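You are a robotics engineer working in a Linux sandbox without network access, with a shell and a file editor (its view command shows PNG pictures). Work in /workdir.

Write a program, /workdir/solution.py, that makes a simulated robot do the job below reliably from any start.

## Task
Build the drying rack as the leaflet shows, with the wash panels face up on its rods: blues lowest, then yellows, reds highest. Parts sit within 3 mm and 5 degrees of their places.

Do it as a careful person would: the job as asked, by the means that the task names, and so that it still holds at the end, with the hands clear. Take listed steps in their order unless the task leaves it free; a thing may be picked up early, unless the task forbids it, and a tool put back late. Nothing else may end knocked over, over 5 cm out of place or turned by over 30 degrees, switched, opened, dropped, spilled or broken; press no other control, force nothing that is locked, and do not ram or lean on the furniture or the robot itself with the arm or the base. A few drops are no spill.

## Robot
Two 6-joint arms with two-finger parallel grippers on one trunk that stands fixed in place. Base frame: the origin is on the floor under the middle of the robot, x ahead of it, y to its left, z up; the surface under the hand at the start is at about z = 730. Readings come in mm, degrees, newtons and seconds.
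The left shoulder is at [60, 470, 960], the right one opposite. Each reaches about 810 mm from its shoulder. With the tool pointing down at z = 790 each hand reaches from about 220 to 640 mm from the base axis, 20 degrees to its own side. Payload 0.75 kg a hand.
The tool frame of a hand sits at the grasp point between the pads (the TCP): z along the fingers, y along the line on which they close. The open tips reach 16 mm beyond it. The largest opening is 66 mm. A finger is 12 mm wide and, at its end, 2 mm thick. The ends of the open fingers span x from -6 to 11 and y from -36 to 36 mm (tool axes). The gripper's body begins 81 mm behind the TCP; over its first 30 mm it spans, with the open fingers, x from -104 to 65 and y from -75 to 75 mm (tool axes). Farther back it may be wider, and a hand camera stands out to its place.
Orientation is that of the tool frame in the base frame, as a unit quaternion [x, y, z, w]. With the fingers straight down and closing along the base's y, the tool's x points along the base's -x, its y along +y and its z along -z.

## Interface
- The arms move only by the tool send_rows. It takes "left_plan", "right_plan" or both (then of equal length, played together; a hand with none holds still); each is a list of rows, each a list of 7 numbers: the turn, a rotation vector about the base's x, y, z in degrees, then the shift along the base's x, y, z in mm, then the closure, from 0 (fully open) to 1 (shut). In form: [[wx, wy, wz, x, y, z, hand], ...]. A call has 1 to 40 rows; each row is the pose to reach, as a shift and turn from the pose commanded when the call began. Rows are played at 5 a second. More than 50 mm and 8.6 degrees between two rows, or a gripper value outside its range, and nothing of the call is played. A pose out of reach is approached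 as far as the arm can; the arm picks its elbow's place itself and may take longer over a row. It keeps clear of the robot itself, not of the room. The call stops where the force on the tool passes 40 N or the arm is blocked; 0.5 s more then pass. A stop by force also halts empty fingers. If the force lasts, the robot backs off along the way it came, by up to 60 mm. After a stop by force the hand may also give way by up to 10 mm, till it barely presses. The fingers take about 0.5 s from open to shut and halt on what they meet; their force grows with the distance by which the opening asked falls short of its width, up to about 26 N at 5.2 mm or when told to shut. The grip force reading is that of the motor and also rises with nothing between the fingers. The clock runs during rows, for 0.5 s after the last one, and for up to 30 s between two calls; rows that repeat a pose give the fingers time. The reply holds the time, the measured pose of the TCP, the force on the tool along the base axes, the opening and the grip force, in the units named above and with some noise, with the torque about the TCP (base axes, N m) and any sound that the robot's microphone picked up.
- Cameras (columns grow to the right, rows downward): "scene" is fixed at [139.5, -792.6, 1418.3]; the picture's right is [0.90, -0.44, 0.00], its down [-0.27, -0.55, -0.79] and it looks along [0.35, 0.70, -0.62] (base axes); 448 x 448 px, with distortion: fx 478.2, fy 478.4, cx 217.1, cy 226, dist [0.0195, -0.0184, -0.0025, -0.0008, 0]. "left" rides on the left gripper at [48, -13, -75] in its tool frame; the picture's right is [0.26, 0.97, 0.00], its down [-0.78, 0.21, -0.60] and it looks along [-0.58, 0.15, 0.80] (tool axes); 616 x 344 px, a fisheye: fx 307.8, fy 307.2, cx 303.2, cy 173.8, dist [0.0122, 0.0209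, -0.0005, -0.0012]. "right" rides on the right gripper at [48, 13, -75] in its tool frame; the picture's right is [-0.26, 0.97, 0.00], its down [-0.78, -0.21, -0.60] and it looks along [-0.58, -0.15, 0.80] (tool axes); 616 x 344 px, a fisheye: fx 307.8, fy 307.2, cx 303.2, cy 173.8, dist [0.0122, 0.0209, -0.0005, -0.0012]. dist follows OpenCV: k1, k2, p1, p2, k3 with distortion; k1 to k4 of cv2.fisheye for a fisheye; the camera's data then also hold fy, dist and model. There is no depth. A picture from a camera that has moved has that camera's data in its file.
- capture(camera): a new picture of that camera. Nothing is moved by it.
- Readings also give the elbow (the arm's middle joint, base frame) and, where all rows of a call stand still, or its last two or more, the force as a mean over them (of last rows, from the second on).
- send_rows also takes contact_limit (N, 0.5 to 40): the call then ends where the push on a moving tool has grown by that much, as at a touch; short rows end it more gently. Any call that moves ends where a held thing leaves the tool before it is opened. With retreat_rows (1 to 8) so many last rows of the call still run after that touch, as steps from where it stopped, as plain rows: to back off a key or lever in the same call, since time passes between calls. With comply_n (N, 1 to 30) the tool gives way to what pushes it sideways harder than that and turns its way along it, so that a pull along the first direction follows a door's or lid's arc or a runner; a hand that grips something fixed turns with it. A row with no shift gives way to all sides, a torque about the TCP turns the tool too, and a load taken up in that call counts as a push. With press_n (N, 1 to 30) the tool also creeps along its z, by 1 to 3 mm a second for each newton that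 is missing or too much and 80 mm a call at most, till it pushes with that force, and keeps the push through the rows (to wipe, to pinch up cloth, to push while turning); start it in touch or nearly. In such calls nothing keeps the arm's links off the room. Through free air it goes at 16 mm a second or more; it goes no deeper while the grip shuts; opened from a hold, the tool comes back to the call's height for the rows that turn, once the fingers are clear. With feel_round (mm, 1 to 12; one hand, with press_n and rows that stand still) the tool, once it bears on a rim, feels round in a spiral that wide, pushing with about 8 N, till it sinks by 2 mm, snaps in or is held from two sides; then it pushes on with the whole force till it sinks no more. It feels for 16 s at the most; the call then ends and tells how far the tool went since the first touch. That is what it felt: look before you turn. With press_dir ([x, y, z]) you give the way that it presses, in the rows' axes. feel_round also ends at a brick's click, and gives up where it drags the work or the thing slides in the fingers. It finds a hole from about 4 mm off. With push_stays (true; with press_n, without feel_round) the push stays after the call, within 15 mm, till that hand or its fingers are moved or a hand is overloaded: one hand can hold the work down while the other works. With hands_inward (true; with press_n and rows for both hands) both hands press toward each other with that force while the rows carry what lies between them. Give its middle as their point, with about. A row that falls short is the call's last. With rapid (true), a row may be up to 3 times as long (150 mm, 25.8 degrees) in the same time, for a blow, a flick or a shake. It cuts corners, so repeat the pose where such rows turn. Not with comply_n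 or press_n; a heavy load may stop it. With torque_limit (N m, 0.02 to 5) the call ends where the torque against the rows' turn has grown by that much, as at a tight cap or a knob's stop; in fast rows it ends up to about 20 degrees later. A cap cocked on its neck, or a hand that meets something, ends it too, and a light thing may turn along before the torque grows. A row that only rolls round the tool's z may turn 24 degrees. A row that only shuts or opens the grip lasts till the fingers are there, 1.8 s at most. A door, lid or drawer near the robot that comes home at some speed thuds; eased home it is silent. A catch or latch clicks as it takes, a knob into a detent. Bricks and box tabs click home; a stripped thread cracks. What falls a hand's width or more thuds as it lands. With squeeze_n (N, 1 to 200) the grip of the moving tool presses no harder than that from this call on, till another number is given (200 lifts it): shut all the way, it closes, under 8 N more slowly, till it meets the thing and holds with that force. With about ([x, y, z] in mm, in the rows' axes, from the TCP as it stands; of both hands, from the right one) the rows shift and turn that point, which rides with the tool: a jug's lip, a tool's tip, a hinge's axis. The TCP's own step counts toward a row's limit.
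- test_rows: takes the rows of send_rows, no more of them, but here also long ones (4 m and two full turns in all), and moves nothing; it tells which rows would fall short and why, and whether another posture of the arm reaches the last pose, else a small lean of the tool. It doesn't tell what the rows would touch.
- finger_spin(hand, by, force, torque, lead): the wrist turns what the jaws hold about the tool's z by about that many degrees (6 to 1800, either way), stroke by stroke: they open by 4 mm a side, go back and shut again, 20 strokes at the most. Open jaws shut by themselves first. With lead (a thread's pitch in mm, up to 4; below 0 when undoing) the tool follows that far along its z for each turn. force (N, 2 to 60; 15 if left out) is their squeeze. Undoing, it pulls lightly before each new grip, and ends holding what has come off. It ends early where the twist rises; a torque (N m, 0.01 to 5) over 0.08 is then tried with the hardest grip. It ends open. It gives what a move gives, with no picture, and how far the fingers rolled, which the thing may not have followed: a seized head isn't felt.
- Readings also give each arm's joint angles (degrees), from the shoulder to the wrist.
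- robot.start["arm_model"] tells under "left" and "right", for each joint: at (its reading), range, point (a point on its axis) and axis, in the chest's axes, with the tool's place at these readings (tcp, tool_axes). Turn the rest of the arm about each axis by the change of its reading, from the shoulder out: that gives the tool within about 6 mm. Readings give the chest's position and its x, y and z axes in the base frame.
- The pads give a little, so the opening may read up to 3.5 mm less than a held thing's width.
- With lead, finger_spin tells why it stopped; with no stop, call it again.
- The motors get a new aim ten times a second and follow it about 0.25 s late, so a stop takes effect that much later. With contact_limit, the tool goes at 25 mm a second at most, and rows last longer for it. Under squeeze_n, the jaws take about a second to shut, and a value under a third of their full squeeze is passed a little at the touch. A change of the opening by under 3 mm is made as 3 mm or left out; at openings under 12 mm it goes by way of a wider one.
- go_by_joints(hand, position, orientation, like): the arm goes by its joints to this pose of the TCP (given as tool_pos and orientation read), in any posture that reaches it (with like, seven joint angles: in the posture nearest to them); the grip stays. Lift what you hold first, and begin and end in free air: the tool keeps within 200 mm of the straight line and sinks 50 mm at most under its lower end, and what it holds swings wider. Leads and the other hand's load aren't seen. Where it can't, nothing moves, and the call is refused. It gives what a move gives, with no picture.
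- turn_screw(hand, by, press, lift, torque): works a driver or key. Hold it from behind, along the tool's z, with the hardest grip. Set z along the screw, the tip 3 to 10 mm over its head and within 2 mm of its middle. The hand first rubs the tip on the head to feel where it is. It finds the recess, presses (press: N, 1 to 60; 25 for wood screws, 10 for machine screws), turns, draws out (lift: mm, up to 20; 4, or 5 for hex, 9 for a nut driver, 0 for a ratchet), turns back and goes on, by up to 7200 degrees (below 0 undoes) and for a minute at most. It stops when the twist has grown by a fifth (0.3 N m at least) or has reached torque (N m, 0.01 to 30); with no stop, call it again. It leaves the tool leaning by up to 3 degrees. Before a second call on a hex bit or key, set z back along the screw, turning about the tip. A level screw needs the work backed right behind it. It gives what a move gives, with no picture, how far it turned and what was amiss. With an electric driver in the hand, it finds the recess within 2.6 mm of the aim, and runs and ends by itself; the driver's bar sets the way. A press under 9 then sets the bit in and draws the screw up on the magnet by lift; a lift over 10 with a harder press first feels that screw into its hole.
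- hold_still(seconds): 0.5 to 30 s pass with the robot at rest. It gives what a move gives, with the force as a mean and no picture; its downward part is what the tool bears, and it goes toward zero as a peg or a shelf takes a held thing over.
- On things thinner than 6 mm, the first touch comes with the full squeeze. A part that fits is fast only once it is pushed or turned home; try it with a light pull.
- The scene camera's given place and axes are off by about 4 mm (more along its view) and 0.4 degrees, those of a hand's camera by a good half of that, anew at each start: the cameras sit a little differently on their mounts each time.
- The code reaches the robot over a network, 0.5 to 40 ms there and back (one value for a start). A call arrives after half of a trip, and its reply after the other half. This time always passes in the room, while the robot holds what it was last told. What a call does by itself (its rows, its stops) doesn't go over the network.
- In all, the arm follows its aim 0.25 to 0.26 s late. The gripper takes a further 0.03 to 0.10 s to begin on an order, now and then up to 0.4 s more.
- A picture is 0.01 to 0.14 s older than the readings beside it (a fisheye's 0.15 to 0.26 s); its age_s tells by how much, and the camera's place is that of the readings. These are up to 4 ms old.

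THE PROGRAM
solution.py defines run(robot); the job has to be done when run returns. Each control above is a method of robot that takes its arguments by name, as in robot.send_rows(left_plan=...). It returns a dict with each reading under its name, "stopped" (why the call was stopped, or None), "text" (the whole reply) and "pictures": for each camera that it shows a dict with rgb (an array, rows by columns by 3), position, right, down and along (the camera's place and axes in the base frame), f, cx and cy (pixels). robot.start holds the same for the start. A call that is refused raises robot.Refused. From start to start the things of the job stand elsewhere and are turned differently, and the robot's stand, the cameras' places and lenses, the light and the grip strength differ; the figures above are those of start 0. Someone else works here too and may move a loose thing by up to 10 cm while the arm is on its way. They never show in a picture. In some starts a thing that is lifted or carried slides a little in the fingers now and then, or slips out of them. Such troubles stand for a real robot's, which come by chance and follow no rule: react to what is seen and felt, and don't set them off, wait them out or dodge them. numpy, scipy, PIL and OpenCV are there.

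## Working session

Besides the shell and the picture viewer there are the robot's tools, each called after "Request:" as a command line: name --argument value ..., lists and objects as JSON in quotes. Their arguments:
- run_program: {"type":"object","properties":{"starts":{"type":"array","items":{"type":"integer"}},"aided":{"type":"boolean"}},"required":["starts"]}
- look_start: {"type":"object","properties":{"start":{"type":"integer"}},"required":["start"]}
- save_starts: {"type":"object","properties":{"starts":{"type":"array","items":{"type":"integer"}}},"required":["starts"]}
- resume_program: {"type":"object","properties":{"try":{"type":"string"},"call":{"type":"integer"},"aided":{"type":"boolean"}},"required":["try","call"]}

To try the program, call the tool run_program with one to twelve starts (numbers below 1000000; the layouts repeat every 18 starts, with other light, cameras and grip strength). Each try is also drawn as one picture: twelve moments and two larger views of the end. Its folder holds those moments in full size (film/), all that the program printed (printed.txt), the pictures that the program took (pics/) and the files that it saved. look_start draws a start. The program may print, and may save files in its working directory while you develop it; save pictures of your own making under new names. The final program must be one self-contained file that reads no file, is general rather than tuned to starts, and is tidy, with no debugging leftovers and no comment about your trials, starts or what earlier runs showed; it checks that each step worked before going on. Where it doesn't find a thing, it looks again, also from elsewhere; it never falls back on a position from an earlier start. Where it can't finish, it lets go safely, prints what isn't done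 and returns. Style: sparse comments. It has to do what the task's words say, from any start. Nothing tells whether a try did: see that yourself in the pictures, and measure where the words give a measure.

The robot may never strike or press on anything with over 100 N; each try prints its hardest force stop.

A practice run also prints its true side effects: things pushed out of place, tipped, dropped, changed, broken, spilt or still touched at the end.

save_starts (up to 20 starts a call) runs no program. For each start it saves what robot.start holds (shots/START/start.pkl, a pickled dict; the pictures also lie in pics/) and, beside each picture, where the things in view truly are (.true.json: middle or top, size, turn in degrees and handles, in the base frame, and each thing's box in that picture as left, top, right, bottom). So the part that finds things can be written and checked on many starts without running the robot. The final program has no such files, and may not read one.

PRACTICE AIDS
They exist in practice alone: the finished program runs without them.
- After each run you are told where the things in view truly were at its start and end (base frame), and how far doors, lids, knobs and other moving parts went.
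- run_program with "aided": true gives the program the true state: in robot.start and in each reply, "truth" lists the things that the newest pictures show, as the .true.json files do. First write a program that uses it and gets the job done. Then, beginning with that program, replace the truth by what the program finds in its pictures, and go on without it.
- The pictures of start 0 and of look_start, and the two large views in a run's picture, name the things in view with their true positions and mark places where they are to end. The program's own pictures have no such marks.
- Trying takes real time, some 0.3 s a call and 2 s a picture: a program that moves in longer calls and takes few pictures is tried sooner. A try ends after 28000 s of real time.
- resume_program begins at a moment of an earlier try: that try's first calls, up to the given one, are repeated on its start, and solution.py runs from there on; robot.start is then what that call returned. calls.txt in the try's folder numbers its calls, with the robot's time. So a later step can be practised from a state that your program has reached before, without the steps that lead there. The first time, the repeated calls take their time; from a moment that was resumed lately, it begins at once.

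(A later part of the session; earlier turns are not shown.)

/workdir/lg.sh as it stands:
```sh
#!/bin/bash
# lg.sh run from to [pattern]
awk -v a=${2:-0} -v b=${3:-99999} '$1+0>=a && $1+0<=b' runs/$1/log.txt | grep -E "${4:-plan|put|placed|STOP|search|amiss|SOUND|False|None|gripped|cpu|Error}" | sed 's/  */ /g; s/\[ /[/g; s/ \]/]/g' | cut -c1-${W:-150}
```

```bash
cd /workdir && W=150 ./lg.sh 027_start118 440 600 'plan|to |put|placed|STOP|search|amiss|SOUND|gripped|caged|scan|SLID|Error|in hand|seen' | tail -60
```

```text
503 to True 1.3 [455.5 139.7 830.5]
505 in hand [84.8 56.] [31. 23.] [0. 0.1 -0.2 -0.3 -1.6 0.3] 2.0 True
505 to True 1.2 [455.9 138.4 830.5]
507 in hand [81.8 44.] [31. 23.] [-0. 0.4 0. -0.4 -0.9 0.3] 1.1 True
509 in hand [91.4 52.] [33. 23.] [-0. -0.2 0.1 -0.6 -1. 0.7] 1.2 True
511 in hand [85.7 60.] [33. 23.] [-0.1 0.1 0.5 0.2 0.6 0.5] 0.2 True
513 in hand [87.9 56.] [31. 23.] [0. 0.4 0. -0.1 -0.6 0.2] 0.6 True
515 in hand [85.7 64.] [33. 23.] [0.2 0.2 0.4 -0.6 -0.3 0.5] 0.2 True
515 put [0.3 -0.1 5.2 0.1 -0.1 0.2]
520 seen panel True [89.5 84.6] [131. 24.] [0.1 -0.8 0.4 -0.1 -0. 0.7] [0.6 35.1 88.9]
520 seen side True [94.7 89.1] [55. 44.] [0.1 0.1 0.1 -0. -0.1 -0.] [-0.7 90. 53.6]
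520 seen side True [85.2 81.1] [79. 72.] [-0.3 0.1 -0. 0. -0.1 0.4] [0.3 -90.3 53.5]
520 seen rod True [117.1 103.1] [74. 24.] [0.1 0. -0. 0. 0. 0.1] [28.2 0.3 83.5]
520 seen rod None [102.9 90.7] [78. 24.] [0.2 -0. -0. -0. 0. 0.] [-27.9 -0.5 83.5]
524 seen rod True [112.7 98.8] [129. 79.] [0.1 -0.2 -0. 0. 0. 0.] [-28. -0.8 83.5]
524 placed [0.6 -0.9 0.4 -0.1 -0. 0.7]
524 plan the right lemon panel, 88 mm up 20.5 True right from [465. -182.4 753.5] grasp [-51.8 0. 11.6 0. -32. 0.] 66.0
527 seen panel True [97.3 78.5] [108. 63.] [-0.5 0. 0. -0. -0. 0.1] [464.5 -182.4 752.]
532 gripped 51.1 [0.3 -0.5 -1. -0.1 0.1 0.1]
534 in hand [96.9 75.4] [95. 55.] [0.2 -0.6 2. 0.1 -0.4 -0.5] -1.6 True
534 scan 0.7 -6.5 [96.9 67.2]
534 to True 8.8 [456.4 67.4 830.5]
535 STOPPED stopped in row 13 (right hand): the held thing left the tool; the commanded pose is now the measured one
535 SOUND ['heard: thud']
538 search panel [419.2 6.3 769.6]
546 seen panel True [88.7 80.9] [458. 197.] [-0.3 -0.1 0.9 0.1 0.1 0.2] [449.1 -44.5 743.]
546 seen side True [80.3 85.7] [267. 215.] [0.2 -0. 0.2 0.2 0. -0.2] [0.6 -90.4 53.7]
546 seen cap True [95.9 96.9] [219. 30.] [-0.1 0.2 -0.3 -0. -0. 0.2] [338.3 21.1 741.7]
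546 seen rod True [124.1 53.6] [117. 48.] [-0. 1. 0. -0. -0. 0.] [28.2 1.2 83.5]
546 seen rod True [128.4 112.4] [192. 85.] [0.5 0.7 0.1 -0. -0. 0.1] [-27.6 -0. 83.6]
546 plan the right lemon panel, 88 mm up inf True left from [449.1 -44.5 744.5] grasp [3. 0. 11.5 0. 0. 0.] 66.0
546 plan None 6.3 False right from [313.8 -96.7 753.5] grasp [3. 0. 11.5 0. 0. 0.] 66.0
548 seen panel True [96.8 96.2] [92. 24.] [-0.1 -0. 0.1 -0. 0. 0.1] [313.7 -96.7 752.1]
553 gripped 51.1 [0.9 0.5 -0.5 0.1 -0.1 0.3]
555 in hand [80. 96.2] [78. 24.] [0.1 -0.2 0.3 0.1 -0.2 0.1] -0.1 True
555 scan 0.5 -1.5 [78.8 96.2]
555 to False 0.5 [465. -182.4 752.]
557 in hand [81.2 88.5] [78. 24.] [0.2 0. 0. 0. -0. 0.1] 0.0 True
557 to False 0.5 [465. -182.4 752.]
559 in hand [85. 92.3] [78. 24.] [0.1 -0.3 0. -0. 0.1 0.1] 0.0 True
561 in hand [91.2 96.2] [78. 24.] [0.1 -0.2 0.1 0. 0.2 -0.1] 0.1 True
563 in hand [92.5 88.5] [78. 24.] [0.2 -0.2 0. 0.1 0.1 0.] 0.1 True
569 seen panel True [95.5 94.] [108. 48.] [-3.2 -0.4 0.2 -0. 0.1 0.1] [461.8 -182.8 752.1]
569 placed [461.8 -182.8 753.6]
569 plan the right lemon panel, 88 mm up inf True left from [449.1 -44.5 744.5] grasp [3. 0. 11.5 0. 0. 0.] 66.0
569 plan None 8.2 False left from [338.3 21.1 751.] grasp [-19. 0. 20.9 0. -12. 0.] 38
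572 seen cap True [97.7 90.] [84. 8.] [-0.1 0.4 -0. -0. -0.1 -0.1] [338.2 21.5 742.]
576 gripped 15.0 [0. -2.6 0.3 0.1 -0.2 -0.5]
578 in hand [75. 83.3] [38. 10.] [0.1 0. 1. 0.8 -0.2 -0.] -0.1 True
578 scan 0.2 -1.5 [75. 76.9]
578 to False 5.4 [482. 323.3 742.]
580 in hand [77.5 91.7] [38. 10.] [0.1 0.1 1.3 0.4 0.7 -0.] -0.4 True
580 to False 5.3 [481.9 299.4 742.]
582 in hand [77.5 66.7] [38. 10.] [0.1 0. 1.3 0.5 0.6 0.1] -0.4 True
584 in hand [77.5 84.6] [38. 11.] [-0. 0.1 0.9 0.9 0.7 0.] 0.4 True
586 in hand [75. 91.7] [38. 10.] [0. 0.2 1.4 0.7 1.1 0.1] 0.0 True
592 seen cap True [84.8 90.] [64. 8.] [3.4 -1.4 -0.2 0. 0. -0.2] [485.3 298. 741.8]
594 seen cap True [89.2 90.] [137. 8.] [0. 0.1 -0. 0.4 -0.1 0.1] [485.4 298.1 742.]
594 placed [485.4 298. 751.2]
594 plan the right lemon panel, 88 mm up inf True left from [449.1 -44.5 744.5] grasp [3. 0. 11.5 0. 0. 0.] 66.0
```

```bash
cd /workdir && ls runs/027_start88 runs/027_start88/film | head -40; python sm.py 027 88 94 92 2>&1 | cut -c1-700; cat sm.py | head -50
```

```text
runs/027_start88:
calls.txt
film
film.png
log.txt
pics
printed.txt
rec.pkl
solution.py

runs/027_start88/film:
00_0s.png
01_56s.png
02_127s.png
03_186s.png
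04_294s.png
05_463s.png
06_744s.png
07_968s.png
08_1197s.png
09_1403s.png
10_1736s.png
11_2046s.png
start88 lS<0.7,-0.0 rS<* rS>-0.1,0.5 fR>-0.2,0.5 nR>0.1,-1.2 lP>-1.7,0.5 rP>0.7,-0.2 lS<1.5,0.8 rS<* rS>1.0,-0.6 fR<* fR>-0.1,1.3 nR<-0.0,-0.2 lP>* lP>0.3,-0.7 rP>-0.5,-0.3 lS<1.6,0.9 rS<* rS>1.2,-0.7 fR<* fR>* fR>0.0,0.5 nR<-0.1,-1.3 DROP@691 search@694 amiss@713 lP>* lP>0.7,-0.1 rP>-0.1,0.2 lC<1.5,0.3 rC>1.1,-0.7 
start92 lS<0.4,-0.2 rS<* rS>1.0,-1.2 fR<-0.1,0.3 nR<0.1,-0.3 lP>* lP<1.9,-0.5 rP>1.3,-0.8 lS<0.0,-0.1x2 rS<* rS>0.8,-0.2 DROP@467 search@470 fR<-0.2,-0.8 nR<-0.0,-0.7 lP>* lP<0.3,0.1 rP>0.2,-0.2 lS<0.6,0.1 search@654 search@672 search@690 search@708 search@726 search@743 search@760 search@778 search@796 search@813 search@830 search@848 search@866 rS<* rS>0.9,-0.8 fR<-0.1,0.0 nR<-0.1,-0.5 lP>* lP<0.2,0.7 rP>-0.2,-0.0 lC<0.9,0.3 rC>1.6,-0.5x2 
start94 lS<0.7,-0.4 rS<* rS<* rS<* rS<* rS<* rS<* rS<* rS<* rS<* rS>0.2,-0.1 fR>-0.2,0.5 nR>-0.1,-0.5 lP>0.2,0.2 rP>-0.0,0.2 lS<1.7,0.1 rS<* rS>0.6,-0.1 fR<* fR>-0.1,0.8 nR<-0.2,-1.5 lP>* lP>-0.3,-0.5 rP>0.6,-0.8 lS<1.1,0.1 rS<* rS>0.6,0.1 fR<* fR>* fR>* fR>* fR>-0.1,0.3 nR<-0.1,-2.0 push-2.0>-2.2 push-2.2>1.8 push1.8>0.7 lP>* lP>0.6,0.0 rP>-0.2,0.6 search@1096 lC<0.3,-0.1 rC>0.9,-0.1 
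# sm.py RUN [starts]: one line per start with every placement
import re,sys,glob
for d in sorted(glob.glob('runs/%s_start*'%sys.argv[1])):
    if sys.argv[2:] and d.split('start')[1] not in sys.argv[2:]: continue
    out=[];puts=0
    for l in open(d+'/log.txt'):
        if ' plan ' in l:
            m=re.search(r'the (\w)\w+ (?:\w+ )?(side|rod|panel|cap)',l);cur=(m.group(1)+m.group(2)[0].upper() if m else 'X')+('<' if ' left from' in l else '>')
            if ' inf ' in l: out.append('INF')
            puts=0;at=l.split()[0]
        if ' put ' in l: puts+=1
        if ' placed ' in l:
            v=[float(x) for x in re.search(r'\[(.*?)\]',l).group(1).split()]
            out.append(cur+('%.1f,%.1f'%tuple(v[:2]) if len(v)==6 else '*')+('x%d'%puts if puts>1 else ''))
        if 'STOPPED' in l: out.append('DROP@' +l.split()[0] if 'held' in l else 'STOP@'+l.split()[0])
        if ' push ' in l: out.append('push%s'%l.split()[8])
        if ' rod at ' in l: out[-1]+='>'+l.split()[-1]
        if ' search ' in l: out.append('search@'+l.split()[0])
        if 'amiss' in l: out.append('amiss@'+l.split()[0])
        if 'Error' in l: out.append(l.strip())
    print(d[9:],*out,open(d+'/printed.txt').read()[:60])
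```

View /workdir/runs/027_start118/film.png

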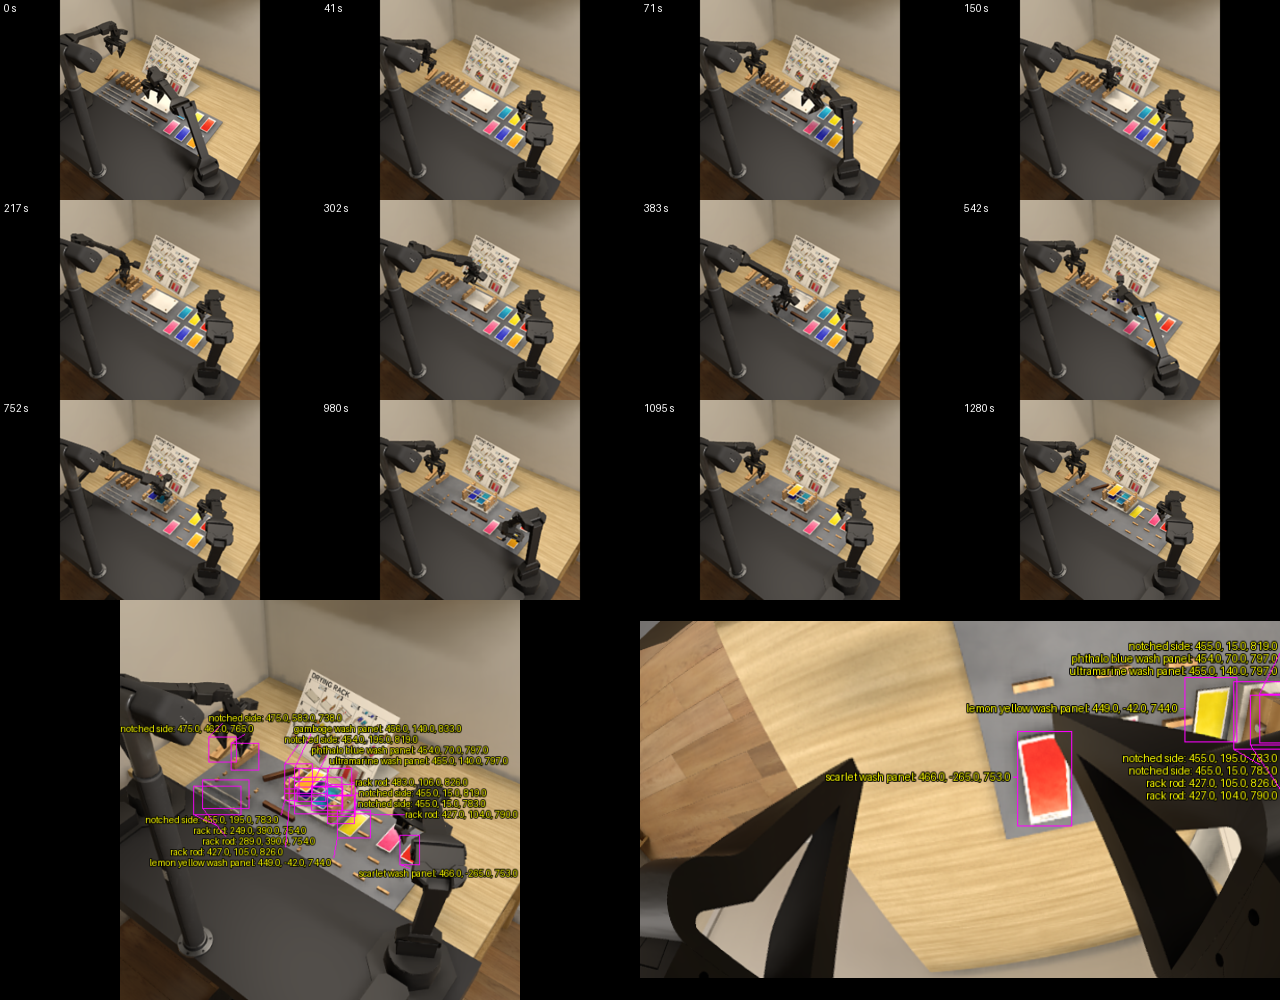

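```bash
cd /workdir && W=140 ./lg.sh 027_start92 0 60 'found side|search' | tail -12; echo ...; W=140 ./lg.sh 027_start92 650 900 'plan|search|found|seen side' | head -50
```

```text
50 found side [97.3 84.7] 107.5 [573.7 358.7 760.] [0. 0. 1.] False sure
50 found side [92.1 83.9] 106.2 [573.3 310.9 760.] [0. -0. 1.] False sure
50 found side [90. 86.4] 105.4 [567.5 202.9 760.] [-0. -0. 1.] False sure
50 found side [83.8 86.8] 102.7 [572.9 262.9 760.] [0. -0. 1.] False sure
50 found side [87.1 79.6] 98.4 [607. 466.4 760.] [-0. 0. 1.] False sure
50 found side [60.8 37.5] 61.5 [529.8 263.2 760.] [0. -0. 1.] False 
50 found side [62. 40.7] 60.3 [530.4 311. 760.] [0. -0. 1.] False 
50 found side [56.2 30.8] 55.7 [517.3 263.2 760.] [0. -0. 1.] False 
50 found side [23.7 9.9] 25.9 [291.4 213.1 760.] [0. -0. 1.] False 
50 found side [21.7 10.1] 25.0 [291.5 197.3 760.] [0. -0. 1.] False 
50 found side [19.5 8.2] 22.8 [291.6 236.4 760.] [0. -0. 1.] False 
50 found side [91.7 86.7] 106.8 [431.7 501.9 738.] [-0. 1. -0.] False sure
...
651 seen side False [38.5 40.2] [159. 100.] [-0. -0.4 0. -0. 0.2 -0.5] [432.2 483.4 750.]
654 seen side False [37. 37.6] [252. 176.] [0. -0.8 0.4 0. 0.2 -0.4] [432.3 482.9 750.4]
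654 search side [431.7 501.8 750.]
661 found side [84.7 84.] 104.3 [431.9 502. 738.] [-0. 1. -0.] False sure
663 seen side True [85.7 83.9] [340. 253.] [0.1 0. -0.1 0.1 0.2 0.] [432.6 484. 737.9]
663 plan the right side, 90 mm up 34.5 False left from [432. 502. 749.8] grasp [0. 11. 38.2 -35.2 35.2 84.9] 50
665 seen side False [27.9 21.6] [66. 49.] [-3.5 -0.3 -0.2 -0.1 0.1 -0.1] [429.1 483.7 749.6]
667 seen side False [67.2 28.6] [65. 54.] [0.1 0.6 -0.1 -0. -0. -0.3] [432.7 484.6 749.7]
669 seen side False [53.1 32.7] [158. 96.] [-0. 0.8 0. 0. 0. -0.2] [432.5 484.8 749.8]
672 seen side False [33.2 33.5] [251. 168.] [-0. 0.6 -0. 0. 0. -0.2] [432.5 484.6 749.8]
672 search side [432. 502. 749.8]
679 found side [86.3 81.5] 103.9 [431.9 501.7 738.] [-0. 1. -0.] False sure
681 seen side True [87.4 80.5] [316. 213.] [0. 0. -0.1 0. 0.1 0.] [432.5 483.8 737.8]
681 plan the right side, 90 mm up 34.6 False left from [431.9 501.8 749.9] grasp [0. 10.1 39.5 -29.7 29.7 86.4] 50
683 seen side False [33.8 22.] [66. 48.] [0. -3.4 0.2 0. -0.1 -0.] [432.5 480.3 750.1]
685 seen side False [65.7 31.5] [65. 52.] [-0.3 0.6 -0.2 -0.1 0. -0.5] [432.2 484.3 749.7]
687 seen side False [45. 32.] [158. 95.] [-0.2 0.9 -0.1 -0. 0.2 -0.3] [432.3 484.6 749.9]
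690 seen side False [32.8 37.1] [251. 168.] [-0. -0.8 0.3 0. 0.2 -0.4] [432.5 483. 750.2]
690 search side [431.9 501.8 749.9]
697 found side [87.1 82.1] 104.7 [431.9 501.7 738.] [-0. 1. -0.] False sure
699 seen side True [87.4 81.5] [315. 220.] [0. 0. -0.1 -0. 0.1 0.] [432.5 483.7 737.9]
699 plan the right side, 90 mm up 35.1 False left from [431.9 501.7 749.9] grasp [0. 11.7 36.8 -40.6 40.6 83.2] 50
701 seen side False [32.9 14.] [71. 55.] [0.1 -2. 0.1 -0. 0. -0.2] [432.6 481.7 750.1]
703 seen side False [34.3 44.6] [65. 54.] [-0.3 -2.4 0.1 0. -0.1 -0.9] [432.2 481.3 750.]
705 seen side False [45. 29.9] [158. 95.] [-0.1 0.9 -0.1 0. -0. -0.2] [432.4 484.6 749.9]
708 seen side False [32.8 35.3] [251. 168.] [-0. -0.9 0.3 -0. 0.2 -0.4] [432.5 482.8 750.2]
708 search side [431.9 501.7 749.9]
715 found side [87.2 84.7] 105.9 [432. 501.7 738.] [-0. 1. -0.] False sure
717 seen side True [87.1 83.3] [317. 213.] [0. 0. -0.1 0. 0.1 -0.] [432.6 483.7 737.9]
717 plan the right side, 90 mm up 37.3 False left from [432. 501.7 749.9] grasp [0. -6.7 42.5 35.2 -35.2 84.9] 50
719 seen side False [50.6 43.4] [81. 51.] [3.3 4.5 -0.2 0. -0. -0.1] [435.9 488.3 749.7]
721 seen side False [37.3 41.1] [65. 54.] [-0.5 -2.3 0.2 0.1 -0.2 -0.9] [432.1 481.5 750.1]
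723 seen side False [50. 31.3] [158. 97.] [-0.1 0.9 -0. 0. -0. -0.2] [432.6 484.7 749.9]
726 seen side False [20.6 31.8] [251. 168.] [-0.1 -0.6 0.8 0.1 -0. -0.4] [432.5 483.1 750.7]
726 search side [432. 501.7 749.9]
733 found side [88. 80.6] 104.2 [431.8 501.7 738.] [-0. 1. -0.] False sure
735 seen side True [88. 78.8] [315. 210.] [0. 0. -0.1 -0. 0.1 0.] [432.4 483.7 737.8]
735 plan the right side, 90 mm up 37.5 False left from [431.8 501.7 749.9] grasp [0. -8. 41.6 40.6 -40.6 83.2] 50
737 seen side False [34.1 51.9] [80. 52.] [-0.8 3.7 -0.1 0.1 -0. 0.3] [431.6 487.4 749.8]
739 seen side False [32.8 41.1] [65. 54.] [-0.3 0.1 0. 0. -0.1 -0.9] [432.2 483.8 749.9]
741 seen side False [41.9 36.4] [158. 97.] [-0.1 0.8 0. -0. 0. -0.3] [432.4 484.5 749.9]
743 seen side False [26.3 37.7] [245. 152.] [0. -0.8 0.6 0.1 0.2 -0.4] [432.4 482.9 750.5]
743 search side [431.8 501.7 749.9]
749 found side [77.7 81.1] 97.9 [431.9 501.6 738.] [-0. 1. -0.] False sure
751 seen side True [81.7 81.5] [354. 236.] [0.1 0. -0. -0.1 0.2 0.1] [432.5 483.7 738.]
751 plan the right side, 90 mm up 38.6 False left from [431.9 501.7 749.8] grasp [0. 11. 38.2 -35.2 35.2 84.9] 50
753 seen side False [28.6 22.6] [68. 51.] [4.9 -0.3 -0.1 -0.1 0. 0.3] [437.4 483.3 749.7]
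755 seen side False [34.3 41.1] [65. 54.] [-0.3 -2.2 0.2 0.1 -0.1 -0.9] [432.1 481.4 750.]
757 seen side False [30.4 33.] [159. 101.] [-0.1 -3.4 -0.5 0. 0.1 -0.5] [432.4 480.3 749.3]
760 seen side False [37.2 37.] [251. 171.] [-0.1 -0.9 0.4 0. 0. -0.3] [432.4 482.8 750.2]
```

```bash
cd /workdir && W=150 ./lg.sh 027_start94 80 330 'plan|to |put|placed|STOP|search|amiss|SOUND|SLID|Error' | head -60
```

```text
82 placed [0.7 -0.4 -0. -0. -0.1 0.6]
82 plan the right side, 18 mm up 29.2 False left from [623.8 168.8 760.] grasp [-2.8 0. 34.6 0. -42. 0.] 26
90 to False 33.3 [638.1 153.6 742.]
92 to False 33.5 [618.1 153.6 742.]
104 placed [621.4 153.3 760.1]
104 plan the right side, 18 mm up 26.5 False left from [621.4 153.3 760.1] grasp [-2.8 0. 34.6 0. -42. 0.] 38
113 to False 30.5 [628.1 153.6 742.]
115 to False 30.6 [628.1 153.6 742.]
127 placed [628.2 153.6 760.]
127 plan the right side, 18 mm up 29.1 False left from [628.2 153.6 760.] grasp [-2.8 0. 34.6 0. -42. 0.] 26
136 to False 33.2 [638.1 153.6 742.]
138 to False 30.5 [618.1 153.6 742.]
150 placed [619.3 155.3 760.]
150 plan the right side, 18 mm up 29.1 False left from [619.3 155.3 760.] grasp [-2.8 0. 34.6 0. -42. 0.] 26
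160 to False 30.4 [628.1 153.6 742.]
162 to False 30.4 [618.1 153.6 742.]
176 placed [618.4 153.9 760.1]
176 plan the right side, 18 mm up 29.4 False left from [618.4 153.9 760.1] grasp [-2.8 0. 34.6 0. -42. 0.] 38
186 to False 30.5 [628.1 153.6 742.]
188 to False 33.6 [628.2 117.8 742.]
200 placed [631.1 117.3 760.1]
200 plan the right side, 18 mm up 27.6 False left from [631.1 117.3 760.1] grasp [-2.8 0. 34.6 0. -42. 0.] 26
214 to False 30.4 [628.1 153.6 742.]
216 to False 30.5 [618.1 153.6 742.]
230 placed [618.8 152.8 760.]
230 plan the right side, 18 mm up 29.1 False left from [618.8 152.8 760.] grasp [-2.8 0. 34.6 0. -42. 0.] 26
242 to False 30.5 [628.1 153.6 742.]
244 to False 30.6 [618.1 153.6 742.]
256 placed [620.1 152.8 760.]
256 plan the right side, 18 mm up 26.5 False left from [620.1 152.8 760.] grasp [-2.8 0. 34.6 0. -42. 0.] 38
264 to False 30.4 [628.1 153.6 742.]
266 to False 30.2 [628.3 105.8 742.]
280 placed [631. 104.8 760.1]
280 plan the right side, 18 mm up 26.8 False left from [631. 104.8 760.1] grasp [-16.8 0. 34.6 0. -42. 0.] 38
290 to False 18.9 [508.7 -49.8 742.]
292 to False 19.0 [508.7 -49.8 742.]
307 placed [508.9 -49.8 760.1]
307 plan the right side, 18 mm up 9.0 True right from [508.9 -49.8 760.1] grasp [-0. 0. 35.1 0. -22. 0.] 38
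316 to True 2.6 [605.2 -133.2 759.7]
318 to True 2.4 [604.5 -133.5 759.7]
328 put [0.1 0.4 14.7 0.1 0.2 0.3]
```

```bash
cd /workdir && cat s/d_view.py
```

```text
# ---------------------------------------------------------------- pictures

# Doubt about a pose: along and about x, y and z, or else as six nudges.
LEVEL, RESTING, IN_NOTCH = (3, 3, 0.05, 0.05, 0.05, 3), (2, 2, 0.4, 0.3, 0.3, 1.5), (0.3, 0.01, 0.1, 0.05, 0.05, 0.1)
FREE = (4, 4, 3, 3, 3, 3)
# How far from its slot a part may seem to lie, so that it truly is within 3 mm.
LEEWAY = {SIDE: 2.5, CAP: 2.5, PANEL: 2.5, ROD: 2.1}


class Thing:
    """Something on the table, on the base or in a hand, whose pose the pictures refine."""

    def __init__(self, shape, T, doubt=LEVEL):
        self.shape, self.local, self.doubt = shape, T, doubt
        self.offset = np.zeros(6)
        self.holder = self.colour = None
        self.since, self.tries, self.leeway = 0, 0, LEEWAY.get(shape)

    @property
    def T(self):
        return self.holder.T @ self.local if self.holder else self.local

    @property
    def middle(self):
        return apply(self.T, self.shape.middle)[0]

    def set(self, T, holder=None):
        self.local, self.holder, self.offset = inv(holder.T) @ T if holder else T, holder, np.zeros(6)

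    def nudge(self, d):
        self.local = nudged(self.local, d)


class View:
    """One picture of a hand camera, with the arm's posture."""

    def __init__(self, arm, picture, number):
        self.arm, self.q, self.number = arm, arm.q, number
        self.f, self.c = np.array([picture['f'], picture['fy']]), np.array([picture['cx'], picture['cy']])
        self.dist = picture['dist']
        axes = rot(rotvec(np.stack([picture['right'], picture['down'], picture['along']], 1)))
        self.mount = inv(arm.chain.forward(self.q)) @ pose(picture['position'], axes)
        self.slack, self.offset, self.doubt = np.zeros(6), np.zeros(6), np.repeat([0.4, 0.12], 3)
        image = cv2.GaussianBlur(picture['rgb'].astype(np.float32), (0, 0), 0.8)
        self.image = (image * 256).astype(np.uint16)
        self.size = np.array(image.shape[1::-1])
        self.clear = np.ones(image.shape[:2], np.uint8)
        lens = inv(self.mount @ arm.mount_error())
        fingers = finger_points(arm.opening, 3, grow=arm.blur)
        fingers[..., 1] += np.sign(fingers[..., 1]) * 0.16 * np.maximum(fingers[..., 0] - 10, 0)
        for finger in fingers:
            for piece in np.concatenate([finger[1:], finger[:-1]], 1):
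                seen = apply(lens, piece)
                if seen[:, 2].max() > 0:
                    cv2.fillConvexPoly(self.clear, cv2.convexHull(self.project(seen).astype(np.int32)), 0)

    def nudge(self, d):
        self.slack = self.slack + d

    def tool(self):
        return nudged(self.arm.calibrated(self.q), self.slack)

    def camera(self):
        return self.tool() @ self.mount @ self.arm.mount_error()

    def project(self, P):
        r = np.hypot(P[..., 0], P[..., 1]) + 1e-9
        a = np.arctan2(r, P[..., 2])
        b, k = np.minimum(a * a, 2.5), self.dist
        return P[..., :2] * (a * (1 + b * (k[0] + b * (k[1] + b * (k[2] + b * k[3])))) / r)[..., None] * self.f + self.c

    def rays(self, uv):
        flat = cv2.fisheye.undistortPoints(((uv - self.c) / self.f).reshape(1, -1, 2), np.eye(3), np.array(self.dist[:4]))
        return unit(np.insert(flat.reshape(uv.shape), 2, 1, axis=-1))

    def pixel(self, uv):
        u = np.clip(uv + 0.5, 0, self.size - 1).astype(np.intp)
        return u[..., 1], u[..., 0]

    def shows(self, uv):
        return ((uv > 2) & (uv < self.size - 3)).all(-1) & (self.clear[self.pixel(uv)] > 0)

    def sample(self, uv):
        uv = uv.astype(np.float32)
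        return cv2.remap(self.image, uv, None, cv2.INTER_LINEAR, borderMode=cv2.BORDER_REPLICATE).astype(np.float32) / 256

    def match(self, uv, normal, reach, tone, greed):
        """Distance along each normal to the likeliest edge (NaN for none); a tone asks for a light or dark inside."""
        step = max(0.5, reach / 10)
        s = np.arange(-reach - 2 * step, reach + 2.01 * step, step)
        line = uv[:, None] + normal[:, None] * s[:, None]
        profile = sum(self.sample(line + k * normal[:, None, ::-1] * [1, -1]) for k in (-1.5, 0, 1.5)) / 3
        change = profile[:, 2:] - profile[:, :-2]
        slope = norm(change, axis=2) * (tone[:, None] * change.sum(2) <= 0)
        before, here, after = slope[:, :-2], slope[:, 1:-1], slope[:, 2:]
        peak = (here >= before) & (here > after) & (here > 2 + 0.02 * profile[:, 2:-2].max(2))
        peak &= self.shows(line[:, 2:-2])
        score = peak * here ** greed * np.exp(-(s[2:-2] / reach) ** 2)
        best = np.arange(len(uv)), score.argmax(1)
        bend = np.minimum(before[best] - 2 * here[best] + after[best], -1e-6)
        distance = s[2:-2][best[1]] + step * (before[best] - after[best]) / (2 * bend)
        return np.where(score[best] > 0, distance, np.nan)


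class Edges:
    """The edges of a thing that a view should show."""

    def __init__(self, view, thing, others, top_only=False):
        self.view, self.thing = view, thing
        camera, T = view.camera(), placed(thing, view)
        eye, lens = camera[:3, 3], inv(camera)
        point, tangent, out = thing.shape.top if top_only else thing.shape.outline(apply(inv(T), eye)[0])
        point, tangent, out = apply(T, point), tangent @ T[:3, :3].T, out @ T[:3, :3].T
        keep = view.shows(view.project(apply(lens, point)))
        blockers = {thing, *others} if thing.shape is SIDE else {*others} - {thing}
        keep[keep] = ~hidden(view, eye, point[keep], blockers)
        self.point, seen = point[keep], apply(lens, point[keep])
        self.uv = view.project(seen)
        self.flow = np.stack([view.project(seen + 0.1 * axis) - self.uv for axis in camera[:3, :3]], 2) * 10
        self.normal = unit(np.einsum('nij,nj->ni', self.flow, tangent[keep]))[:, ::-1] * [1, -1]
        self.pull = np.einsum('ni,nij->nj', self.normal, self.flow)
        # Close to the lens, distances count in larger units than pixels.
        scale = np.where((self.pull * out[keep]).sum(1) < 0, -1, 1) * np.maximum(norm(self.pull, axis=1) / 2.8, 1)
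        self.normal, self.pull = self.normal * scale[:, None], self.pull / scale[:, None]
        self.lengthwise = np.abs(tangent[keep] @ T[:3, 0]) > 0.9
        self.slop = thing.shape.slop * norm(self.pull, axis=1) * self.lengthwise
        self.tone, self.greed = np.full(len(self), thing.shape.tone * top_only), 1.0 if top_only else 0.5
        if thing.shape is PANEL:
            self.tone = -np.sign((self.pull * (toward_margin(apply(inv(T), self.point)) @ T[:3, :3].T)).sum(1))

    def __len__(self):
        return len(self.point)

    def match(self, reach):
        return self.view.match(self.uv, self.normal, reach + self.slop.mean(), self.tone, self.greed)

    def hits(self):
        return np.abs(self.match(2.5)) < 1.1 + self.slop if len(self) else np.zeros(0, bool)

    def jacobian(self, origin):
        """Pixels along the normals for a nudge of the thing about the origin."""
        return np.c_[self.pull, np.radians(np.cross(self.point - origin, self.pull))]


def placed(thing, view):
    return view.tool() @ thing.local if view and thing.holder is view.arm else thing.T


def hidden(view, eye, points, things):
    covered = np.zeros(len(points), bool)
    rays = points - eye
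    length = (rays * rays).sum(1)
    for thing in things:
        if view and thing.since > view.number:
            continue
        T = placed(thing, view)
        middle = T[:3, :3] @ thing.shape.middle + T[:3, 3] - eye
        share = np.clip(rays @ middle / length, 0, 1)
        near = np.flatnonzero(norm(rays * share[:, None] - middle, axis=1) < thing.shape.radius)
        if len(near):
            inset = np.array([1, -1])[:, None] * (0.2 if thing.shape is not MAT else 1.5)
            cuts = (thing.shape.body + inset - (eye - T[:3, 3]) @ T[:3, :3]) / (rays[near] @ T[:3, :3] + 1e-9)[:, None, None]
            enter, leave = cuts.min(2).max(2), cuts.max(2).min(2)
            covered[near] |= ((enter < leave) & (enter < 1) & (leave > 0)).any(1)
    return covered


def in_sight(view, thing):
    camera = view.camera()
    middle = apply(inv(camera) @ placed(thing, view), thing.shape.middle)[0]
    distance = norm(middle)
    return (thing.since <= view.number and distance < 330 + thing.shape.radius
            and (distance < thing.shape.radius or angle(middle, Z) < 66 + np.degrees(np.arcsin(thing.shape.radius / distance))))


def adjust(unknowns, views, things, others, reaches):
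    """Fits the unknowns (arms, views, things) to the things' edges in the views, with a narrowing reach in pixels."""
    pairs = [(view, thing) for view in views for thing in things if in_sight(view, thing)]
    spread = block_diag(*[u.doubt if np.ndim(u.doubt) == 2 else np.diag(u.doubt) for u in unknowns])
    prior = np.linalg.inv(spread.T @ spread)
    ends = np.cumsum([len(u.offset) for u in unknowns])
    slot = {u: np.arange(end - len(u.offset), end) for u, end in zip(unknowns, ends)}
    for reach in reaches:
        information, push = prior.copy(), -prior @ np.concatenate([u.offset for u in unknowns])
        for view, thing in pairs:
            edges = Edges(view, thing, others, top_only=reach > 6 and thing.shape.tone != 0)
            blocks = [(slot[u], J) for u, J in sensitivities(edges) if u in slot] if len(edges) > 5 else []
            if not blocks:
                continue
            distance = edges.match(reach)
            good, scale = np.isfinite(distance), max(0.6, reach / 4) + edges.slop
            group = edges.lengthwise[good].astype(int)
            weight = 1 / (scale ** 2 + distance ** 2)[good] / (1 + np.bincount(group, minlength=2)[group] / 20)
            index, J = np.concatenate([b[0] for b in blocks]), np.hstack([b[1][good] for b in blocks])
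            information[np.ix_(index, index)] += (J.T * weight) @ J
            push[index] += (J.T * weight) @ distance[good]
        step = np.linalg.solve(information, push)
        for u in unknowns:
            u.nudge(step[slot[u]])
            u.offset = u.offset + step[slot[u]]


def sensitivities(edges):
    view, thing, arm = edges.view, edges.thing, edges.view.arm
    tool, camera = view.tool(), view.camera()
    own = edges.jacobian(placed(thing, view)[:3, 3])
    if thing.holder is arm:
        return [(thing, own @ np.kron(np.eye(2), tool[:3, :3]))]
    hand = -edges.jacobian(tool[:3, 3])
    joints = hand @ arm.chain.jacobian(view.q + arm.error[:6], tool[:3, 3] - arm.error[6:9])
    mount = -edges.jacobian(camera[:3, 3]) @ np.kron(np.eye(2), camera[:3, :3])
    blocks = [(view, hand), (arm, np.c_[joints, hand[:, :3], mount])]
    if thing.holder:
        below = thing.holder.T
        return blocks + [(thing, own @ np.kron(np.eye(2), below[:3, :3])), (thing.holder, edges.jacobian(below[:3, 3]))]
    return blocks + [(thing, own)]


def support(thing, views, others):
    """The shares of a thing's lengthwise and crosswise edges that the views bear out, and how many they show."""
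    hits, counts = np.zeros(2), np.zeros(2)
    for edges in (Edges(view, thing, others) for view in views if in_sight(view, thing)):
        hit = edges.hits()
        hits += hit[edges.lengthwise].sum(), hit[~edges.lengthwise].sum()
        counts += edges.lengthwise.sum(), (~edges.lengthwise).sum()
    return (hits / thing.shape.contrast + 1) / (counts + 2), counts


def evidence(thing, views, others):
    """How much of the pictures speaks for a pose; edges that fall on each other count once."""
    total = 0
    for edges in (Edges(view, thing, others) for view in views if in_sight(view, thing)):
        cells, hit = (edges.uv // 5) @ [1, 1000], edges.hits()
        total += len(set(cells[hit])) - 0.5 * len(set(cells[~hit]))
    return total
```

```bash
cd /workdir && cat rp.py t82.py t90.py; sed -n 1,40p off.py
```

```text
# replay a recorded run offline: B=replay('011_start0',upto=call)
exec(open('off.py').read())
class Done(BaseException): pass
class Replay:
    class Refused(Exception): pass
    def __init__(s,d,upto):
        s.d='runs/'+d;s.start,s.rec=pickle.load(open(s.d+'/rec.pkl','rb'));s.i=0;s.upto=min(upto,len(s.rec))
        s.pics=[f for f in sorted(glob.glob(s.d+'/pics/*.png'),key=lambda f:int(os.path.basename(f).split('_')[0])) if not os.path.basename(f).startswith('000')]
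    def __getattr__(s,n):
        def f(**k):
            if s.i>=s.upto: raise Done
            if n=='capture':
                while s.i<s.upto-1 and s.rec[s.i][0]!=n: s.i+=1;print('skip call',s.i)
            elif s.rec[s.i][0]=='capture':
                print('extra call',s.i);return [o for m,_,o in s.rec[:s.i] if m!='capture'][-1]
            m,_,o=s.rec[s.i];s.i+=1
            if m=='capture':
                j=sum(r[0]=='capture' for r in s.rec[:s.i])-1
                o=dict(o,pictures={c:dict(p,rgb=cv2.imread(s.pics[j])[:,:,::-1]) for c,p in o['pictures'].items()})
            return o
        return f
VIEWS=[]
def replay(d,upto=10**9,show=10**9):
    global log,ROB
    ROB=Replay(d,upto);B=Builder(ROB)
    def log(*a):
        if ROB.i>=show: print(ROB.i,*[('%.1f'%x if isinstance(x,(float,np.floating)) else x) for x in a])
    try: B.build()
    except (Done,Stuck,Halted) as e: print('ended',repr(e))
    return B
def state(n):
    view,S=[x for x in VIEWS if x[0].number==n][0];out=[]
    for t,l,h in S:
        c=Thing(t.shape,l);c.holder=h if isinstance(h,Arm) else None
        if isinstance(h,Thing): c.local=[x[1] for x in S if x[0] is h][0]@l
        out.append(c)
    return view,out
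def show(ns,cols=3,scale=1,marks=True):
    tile([draw(state(n)[0],state(n)[1] if marks else [],scale) for n in ns],cols)
class _P(pickle.Pickler):
    def persistent_id(s,o): return ('S',o.name) if isinstance(o,Shape) else ('R','') if isinstance(o,Replay) else None
class _U(pickle.Unpickler):
    def persistent_load(s,p): return SH[p[1]] if p[0]=='S' else None
def keep(o,f): _P(open(f,'wb')).dump(o)
def back(f): return _U(open(f,'rb')).load()
# t82.py RUN_start call : replay up to a call and keep the builder
exec(open('rp.py').read())
B=replay(sys.argv[1],int(sys.argv[2]))
keep((B,VIEWS[-int(sys.argv[3]) if len(sys.argv)>3 else -6:]),f'st/{sys.argv[1]}_{sys.argv[2]}.pkl')
exec(open('rp.py').read())
TR={'84':[(.5,0),(-.5,-1),(-.5,0),(-.5,1),(.5,0)],'79':[(0,-.5),(0,.5),(1,-1.5),(-1,-.5),(-1,-.5)],'78':[(1,-1),(0,-1),(1,0),(-1,-1),(1,-1)],'82':[(-.5,2),(1.5,3),(.5,0),(.5,0),(-.5,0)]}
for f in sys.argv[1:]:
    B,V=back(f'st/026_start{f}_9999.pkl');tb=B.table;views=[v for v,_ in V]
    P=[(s,p) for s,p in B.filled().items() if p.shape is PANEL]
    for k,(slot,p) in enumerate(P[:5]):
        was=p.local;QUIET=True;out=[]
        for vs in (views[-6:][k//2*2:][:2],views[-6:]):
            p.local=was;r=B.seen(p,vs);out+=[r,slot.miss(p.local)[[0,1,5]],support(p,vs,tb.things)[1].sum()]
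        print(f,p.colour[:4],TR[f][k],slot.miss(was)[:2],*out)
# offline harness
import pickle,glob,time,sys,os,collections
import numpy as np
np.set_printoptions(precision=1,suppress=True,linewidth=220)
QUIET=False;SEARCHES=[];REC=[];VIEWS=[]
def log(*a):
    if not QUIET: print(*[('%.1f'%x if isinstance(x,(float,np.floating)) else x) for x in a])
for f in sorted(glob.glob(os.environ.get('SRC','s')+'/[a-y]_*.py')): exec(compile(open(f).read(),f,'exec'))
RUNS=[0,19,38,61,80,100,120,140,161]
class Rob: pass
def load(r,run='010'):
    st,LOG=pickle.load(open(f'runs/{run}_start{r}/log.pkl','rb'));rob=Rob();rob.start=st;arms={h:Arm(rob,h,s) for h,s in(('left',1),('right',-1))};views=[];truth={}
    for k,(h,pic,o,tr,cmd) in enumerate(LOG):
        arms[h].note(o);views.append(View(arms[h],pic,k+1))
        for t in tr: truth[(t['name'],tuple(np.round(np.array(t['centre'])/3)))]=t
    return list(arms.values()),views,list(truth.values())
def draw(view,things,scale=2,mask=False):
    im=cv2.resize((255*(view.image[:,:,::-1]/65280.)**.8).astype(np.uint8),None,fx=scale,fy=scale,interpolation=cv2.INTER_CUBIC)
    if mask:
        cs,_=cv2.findContours(view.clear,cv2.RETR_LIST,cv2.CHAIN_APPROX_NONE);cv2.drawContours(im,[((c+.5)*scale).astype(np.int32) for c in cs],-1,(255,0,255),1)
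    for t in things:
        if not in_sight(view,t): continue
        e=Edges(view,t,things)
        if not len(e): continue
        d=e.match(2)
        for u,ok in zip((e.uv+.5)*scale-.5,np.abs(d)<1+e.slop): cv2.circle(im,(int(round(u[0]*16)),int(round(u[1]*16))),16,(0,255,0) if ok else (0,0,255),-1,cv2.LINE_AA,4)
    return im[::-1,::-1]
def tile(ims,cols,out='v/a.png'):
    ims=list(ims)+[ims[0]*0]*(-len(ims)%cols);cv2.imwrite(out,np.vstack([np.hstack(ims[i:i+cols]) for i in range(0,len(ims),cols)]))
SH={s.name:s for s in(BODY,MAT,BASE,SIDE,ROD,PANEL,CAP,LEAFLET,STANDS[ROD][0],STANDS[PANEL][0])}
def restore(r):
    arms,views,truth=load(r);E,TH=pickle.load(open(f'v/full{r}.pkl','rb'));tb=Table(arms)
    for a,e in zip(arms,E): a.error=e
    for n,T,c in TH:
        t=Thing(SH[n],T);t.colour=c;(tb.things if len(t.shape.samples) else tb.fixtures).append(t)
    tb.mat,tb.base=tb.things[:2];tb.stands=[(ROD if t.shape.name=='cradles' else PANEL,t.T) for t in tb.fixtures if t.shape.name in ("cradles","bars")]
    return tb,views,truth
```

```bash
cd /workdir && export OMP_NUM_THREADS=1 && time (SRC=s027 python t82.py 027_start88 9999 999 > o1.txt 2>&1 & SRC=s027 python t82.py 027_start94 9999 999 > o2.txt 2>&1; wait); tail -2 o1.txt o2.txt; ls -la st/027*; W=110 ./lg.sh 027_start88 60 900 'look' | awk 'NR%4==0' | head -40
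```

```text
-rw-r--r-- 1 agent agent 240598713 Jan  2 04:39 st/027_start88_9999.pkl
-rw-r--r-- 1 agent agent 314839163 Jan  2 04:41 st/027_start94_9999.pkl
79 look 34 left [0.1 -0.6 -0.2 -0. -0.2 0.] [-0.4 0.3 -0.5] m95/21 b72/156 s50/174 s94/114 s87/81 s89/152 c96/
105 look 42 right [0.3 -0.5 -0.3 -0.2 0.1 -0.1] [-0.2 -0.2 0.] m97/35 b80/143 p67/100 s89/171 s91/167 c94/53 c
124 look 49 right [-0. -0.4 -0.3 -0.1 0.1 -0.1] [0.8 -0.6 0.3] p82/170 p76/73 p85/129 s90/39 s13/140
140 look 53 right [0.2 -0. 0.1 -0.1 -0. 0.] [0.5 0.4 0.5] b83/45 s75/29 s79/128 c98/59 r129/39
162 look 57 right [-0.3 -0.3 -1. -0.3 0.1 0.] [-0.5 -0. -0.2] b86/42 c70/69 r123/48 r120/141 r128/45
179 look 61 right [0.2 0.1 0.2 -0. -0. 0.] [-1.1 1.6 0.] m84/41 b66/56 p80/101 p83/180 p89/164 p72/178 p91/100
202 look 69 right [-0.4 -0.2 -0.3 -0.1 0. -0.1] [-0.4 0.1 -0.2] m95/34 b81/114 p96/153 p94/67 p87/116 p74/201 
217 look 73 right [-0.6 -0.5 -0. -0.1 0. -0.] [0.9 -0.9 -0.2] p70/110 p69/55 p70/81 p70/166 s84/68 s67/21 s87/
241 look 83 left [-0.2 -0.4 -0.2 0. 0. 0.] [0.5 -0.4 -0.5] m92/22 b79/35 s92/21 s87/167 s89/117 s84/146 s92/11
268 look 91 left [0.4 -0.2 -0.1 -0. -0.1 -0.] [-0.5 0. -0.2] b80/148 p94/49 p56/103 p64/68 s78/72 s81/55 s77/1
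292 look 98 left [-0.1 -0.3 0.1 -0.1 0. 0.] [-0.2 0.4 0.4] m93/57 b89/60 p67/77 p79/192 s82/137 s66/178 c97/11
320 look 109 right [-0.3 -0.3 -0.3 -0.1 0.1 -0.1] [0.6 0.9 0.1] m92/23 p65/62 p85/96 p90/104 p91/176 s12/133
337 look 113 left [0.4 -0.3 -0.4 -0.1 0.1 -0.] [-0.5 1.5 0.1] b92/88 p58/58 s74/86 s77/89 c95/85 r74/35 r124/3
358 look 117 right [0.5 0.1 -0.5 -0.1 0.1 0.] [-0.4 0.3 0.] b67/38 p60/31 c72/60 r124/45 r121/23 r123/133
379 look 121 left [-0.5 0.1 -0.3 0.1 -0. 0.2] [0.1 -1.6 -0.3] m97/71 b77/125 s70/68 s87/91 s76/124 c93/120 r95
402 look 125 right [-0. -0.2 0. -0.1 0.1 -0.1] [0.4 0.6 -0.2] m90/26 b77/161 p83/102 p81/159 p87/35 p79/158 s7
425 look 132 right [-0. -0.6 0.2 0.1 0.1 0.1] [0. 0. 0.] p25/156 p63/53 p85/83 p88/83
449 look 140 right [-0.2 -0.2 -0.1 -0. 0. 0.] [0. 1.2 -0.] m97/39 b63/55 p87/115 p62/195 p78/117 s87/94 s90/69
464 look 144 right [-0.2 -0.2 0.2 -0.1 -0. 0.] [0.4 -0.3 -0.2] p77/127 p76/107
482 look 151 left [0.1 -0. -0.1 0. -0.1 -0.] [-0. -0.6 0.1] b78/57 p75/66 p66/117 p64/127 p68/41 s72/54 s92/14
506 look 161 left [0. 0. -0.3 0. -0. -0.] [0.1 0.1 0.1] m96/29 p57/82 p52/40 p66/115 s38/160 s82/134 s52/41 s6
521 look 165 left [-0. -0.4 0.2 -0.1 -0. 0.] [-1. 0.4 0.2] m94/37 b78/46 s86/33 s76/72 s76/45 c96/55 r94/34
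550 look 172 right [-0.4 0.1 -0.1 -0.2 -0. -0.] [0.2 -0. 0.3] m94/32 p66/86 p55/108 p72/99 p71/48 p75/71 s57/2
577 look 181 left [-0.2 0. -0.1 -0. 0. 0.] [-0.7 0.5 -0.1] c97/86 r68/23 r83/31
595 look 185 right [-0.4 0.3 -0. -0.1 0. -0.] [1.3 0. 0.1] m96/24 p89/69 r94/75
619 look 189 right [-0.2 0.2 0.1 -0.1 0.1 -0.1] [0.4 1.4 -0.1] m93/29 b76/157 p69/65 p77/201 p73/115 s67/28 s7
634 look 193 right [0.5 -0.4 0.1 0.1 0. -0.] [-1. 1.2 -0.6] p58/105 p73/67 c96/107 r122/38
652 look 197 left [-0.1 0. -0. 0. 0.1 -0.] [0. 0. 0.] m94/31 r129/82
674 look 201 right [0. -0. 0.5 -0. 0. -0.1] [-0.1 0.1 -0.2] m94/30 b45/157 p64/73 p85/33 p78/201 p81/100 s67/3
696 look 206 right [-0.1 -0.5 -0.3 -0. 0.1 -0.1] [-1.4 -0.6 0.8] m95/36 b62/31 s80/32 s78/29 c83/96 r126/28 r1
705 look 210 right [0.2 -0.2 -0. -0.2 -0. 0.] [0.9 -0.9 -0.6] m95/42 b48/34 s94/44 s83/33 r104/29 p94/140
719 look 215 right [-0.5 0.2 -0. -0.1 0. -0.1] [-0.5 -0.4 0.2] m97/71 b82/71 p79/123 p71/57 p73/101 p80/112 p6
740 look 219 right [-0. -0. 0.1 -0.1 0. 0.] [2. -0.8 -0.8] b72/39 s84/41 p82/99
763 look 226 right [-0.5 0.2 0.3 -0.1 -0.1 -0.1] [0.2 -1.6 0.] m97/67 b91/74 p77/130 p74/55 p65/107 p81/92 p78
784 look 234 right [-0.1 -0.1 0.4 0. -0.1 0.] [-0.5 0.2 -0.3] m95/37 b83/53 p93/100 c82/120
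810 look 243 right [-0.3 -0.2 0. -0.1 0.1 -0.1] [-0.2 -0. 0.1] m95/43 b87/45 p38/23 p68/54 p87/51 p69/154 p79/
823 look 247 left [0. 0. -0.1 0. -0. 0.] [-1. 0.5 0.5] m96/51 p75/112 p82/92 p78/105 p72/76 p78/108 s75/58 s74
858 look 259 right [0. -0. -0.1 -0.1 -0. -0.] [0.3 0.3 0.2] b58/85 s69/21 s79/22 c31/51
877 look 267 right [-0. -0.3 0.4 -0. 0.1 -0.] [0.2 -0.4 -0.] m95/41 b71/157 p71/48 p74/143 p68/82 s74/72 s59/6
889 look 271 right [-0.2 -0.3 0.1 -0.1 0.1 -0.1] [-0.2 -0.1 -0.3] m94/35 b94/25 p71/42 p70/57 p91/52 p61/130 p
real	7m37.075s
user	12m56.416s
sys	0m15.305s
tail: option used in invalid context -- 2
```

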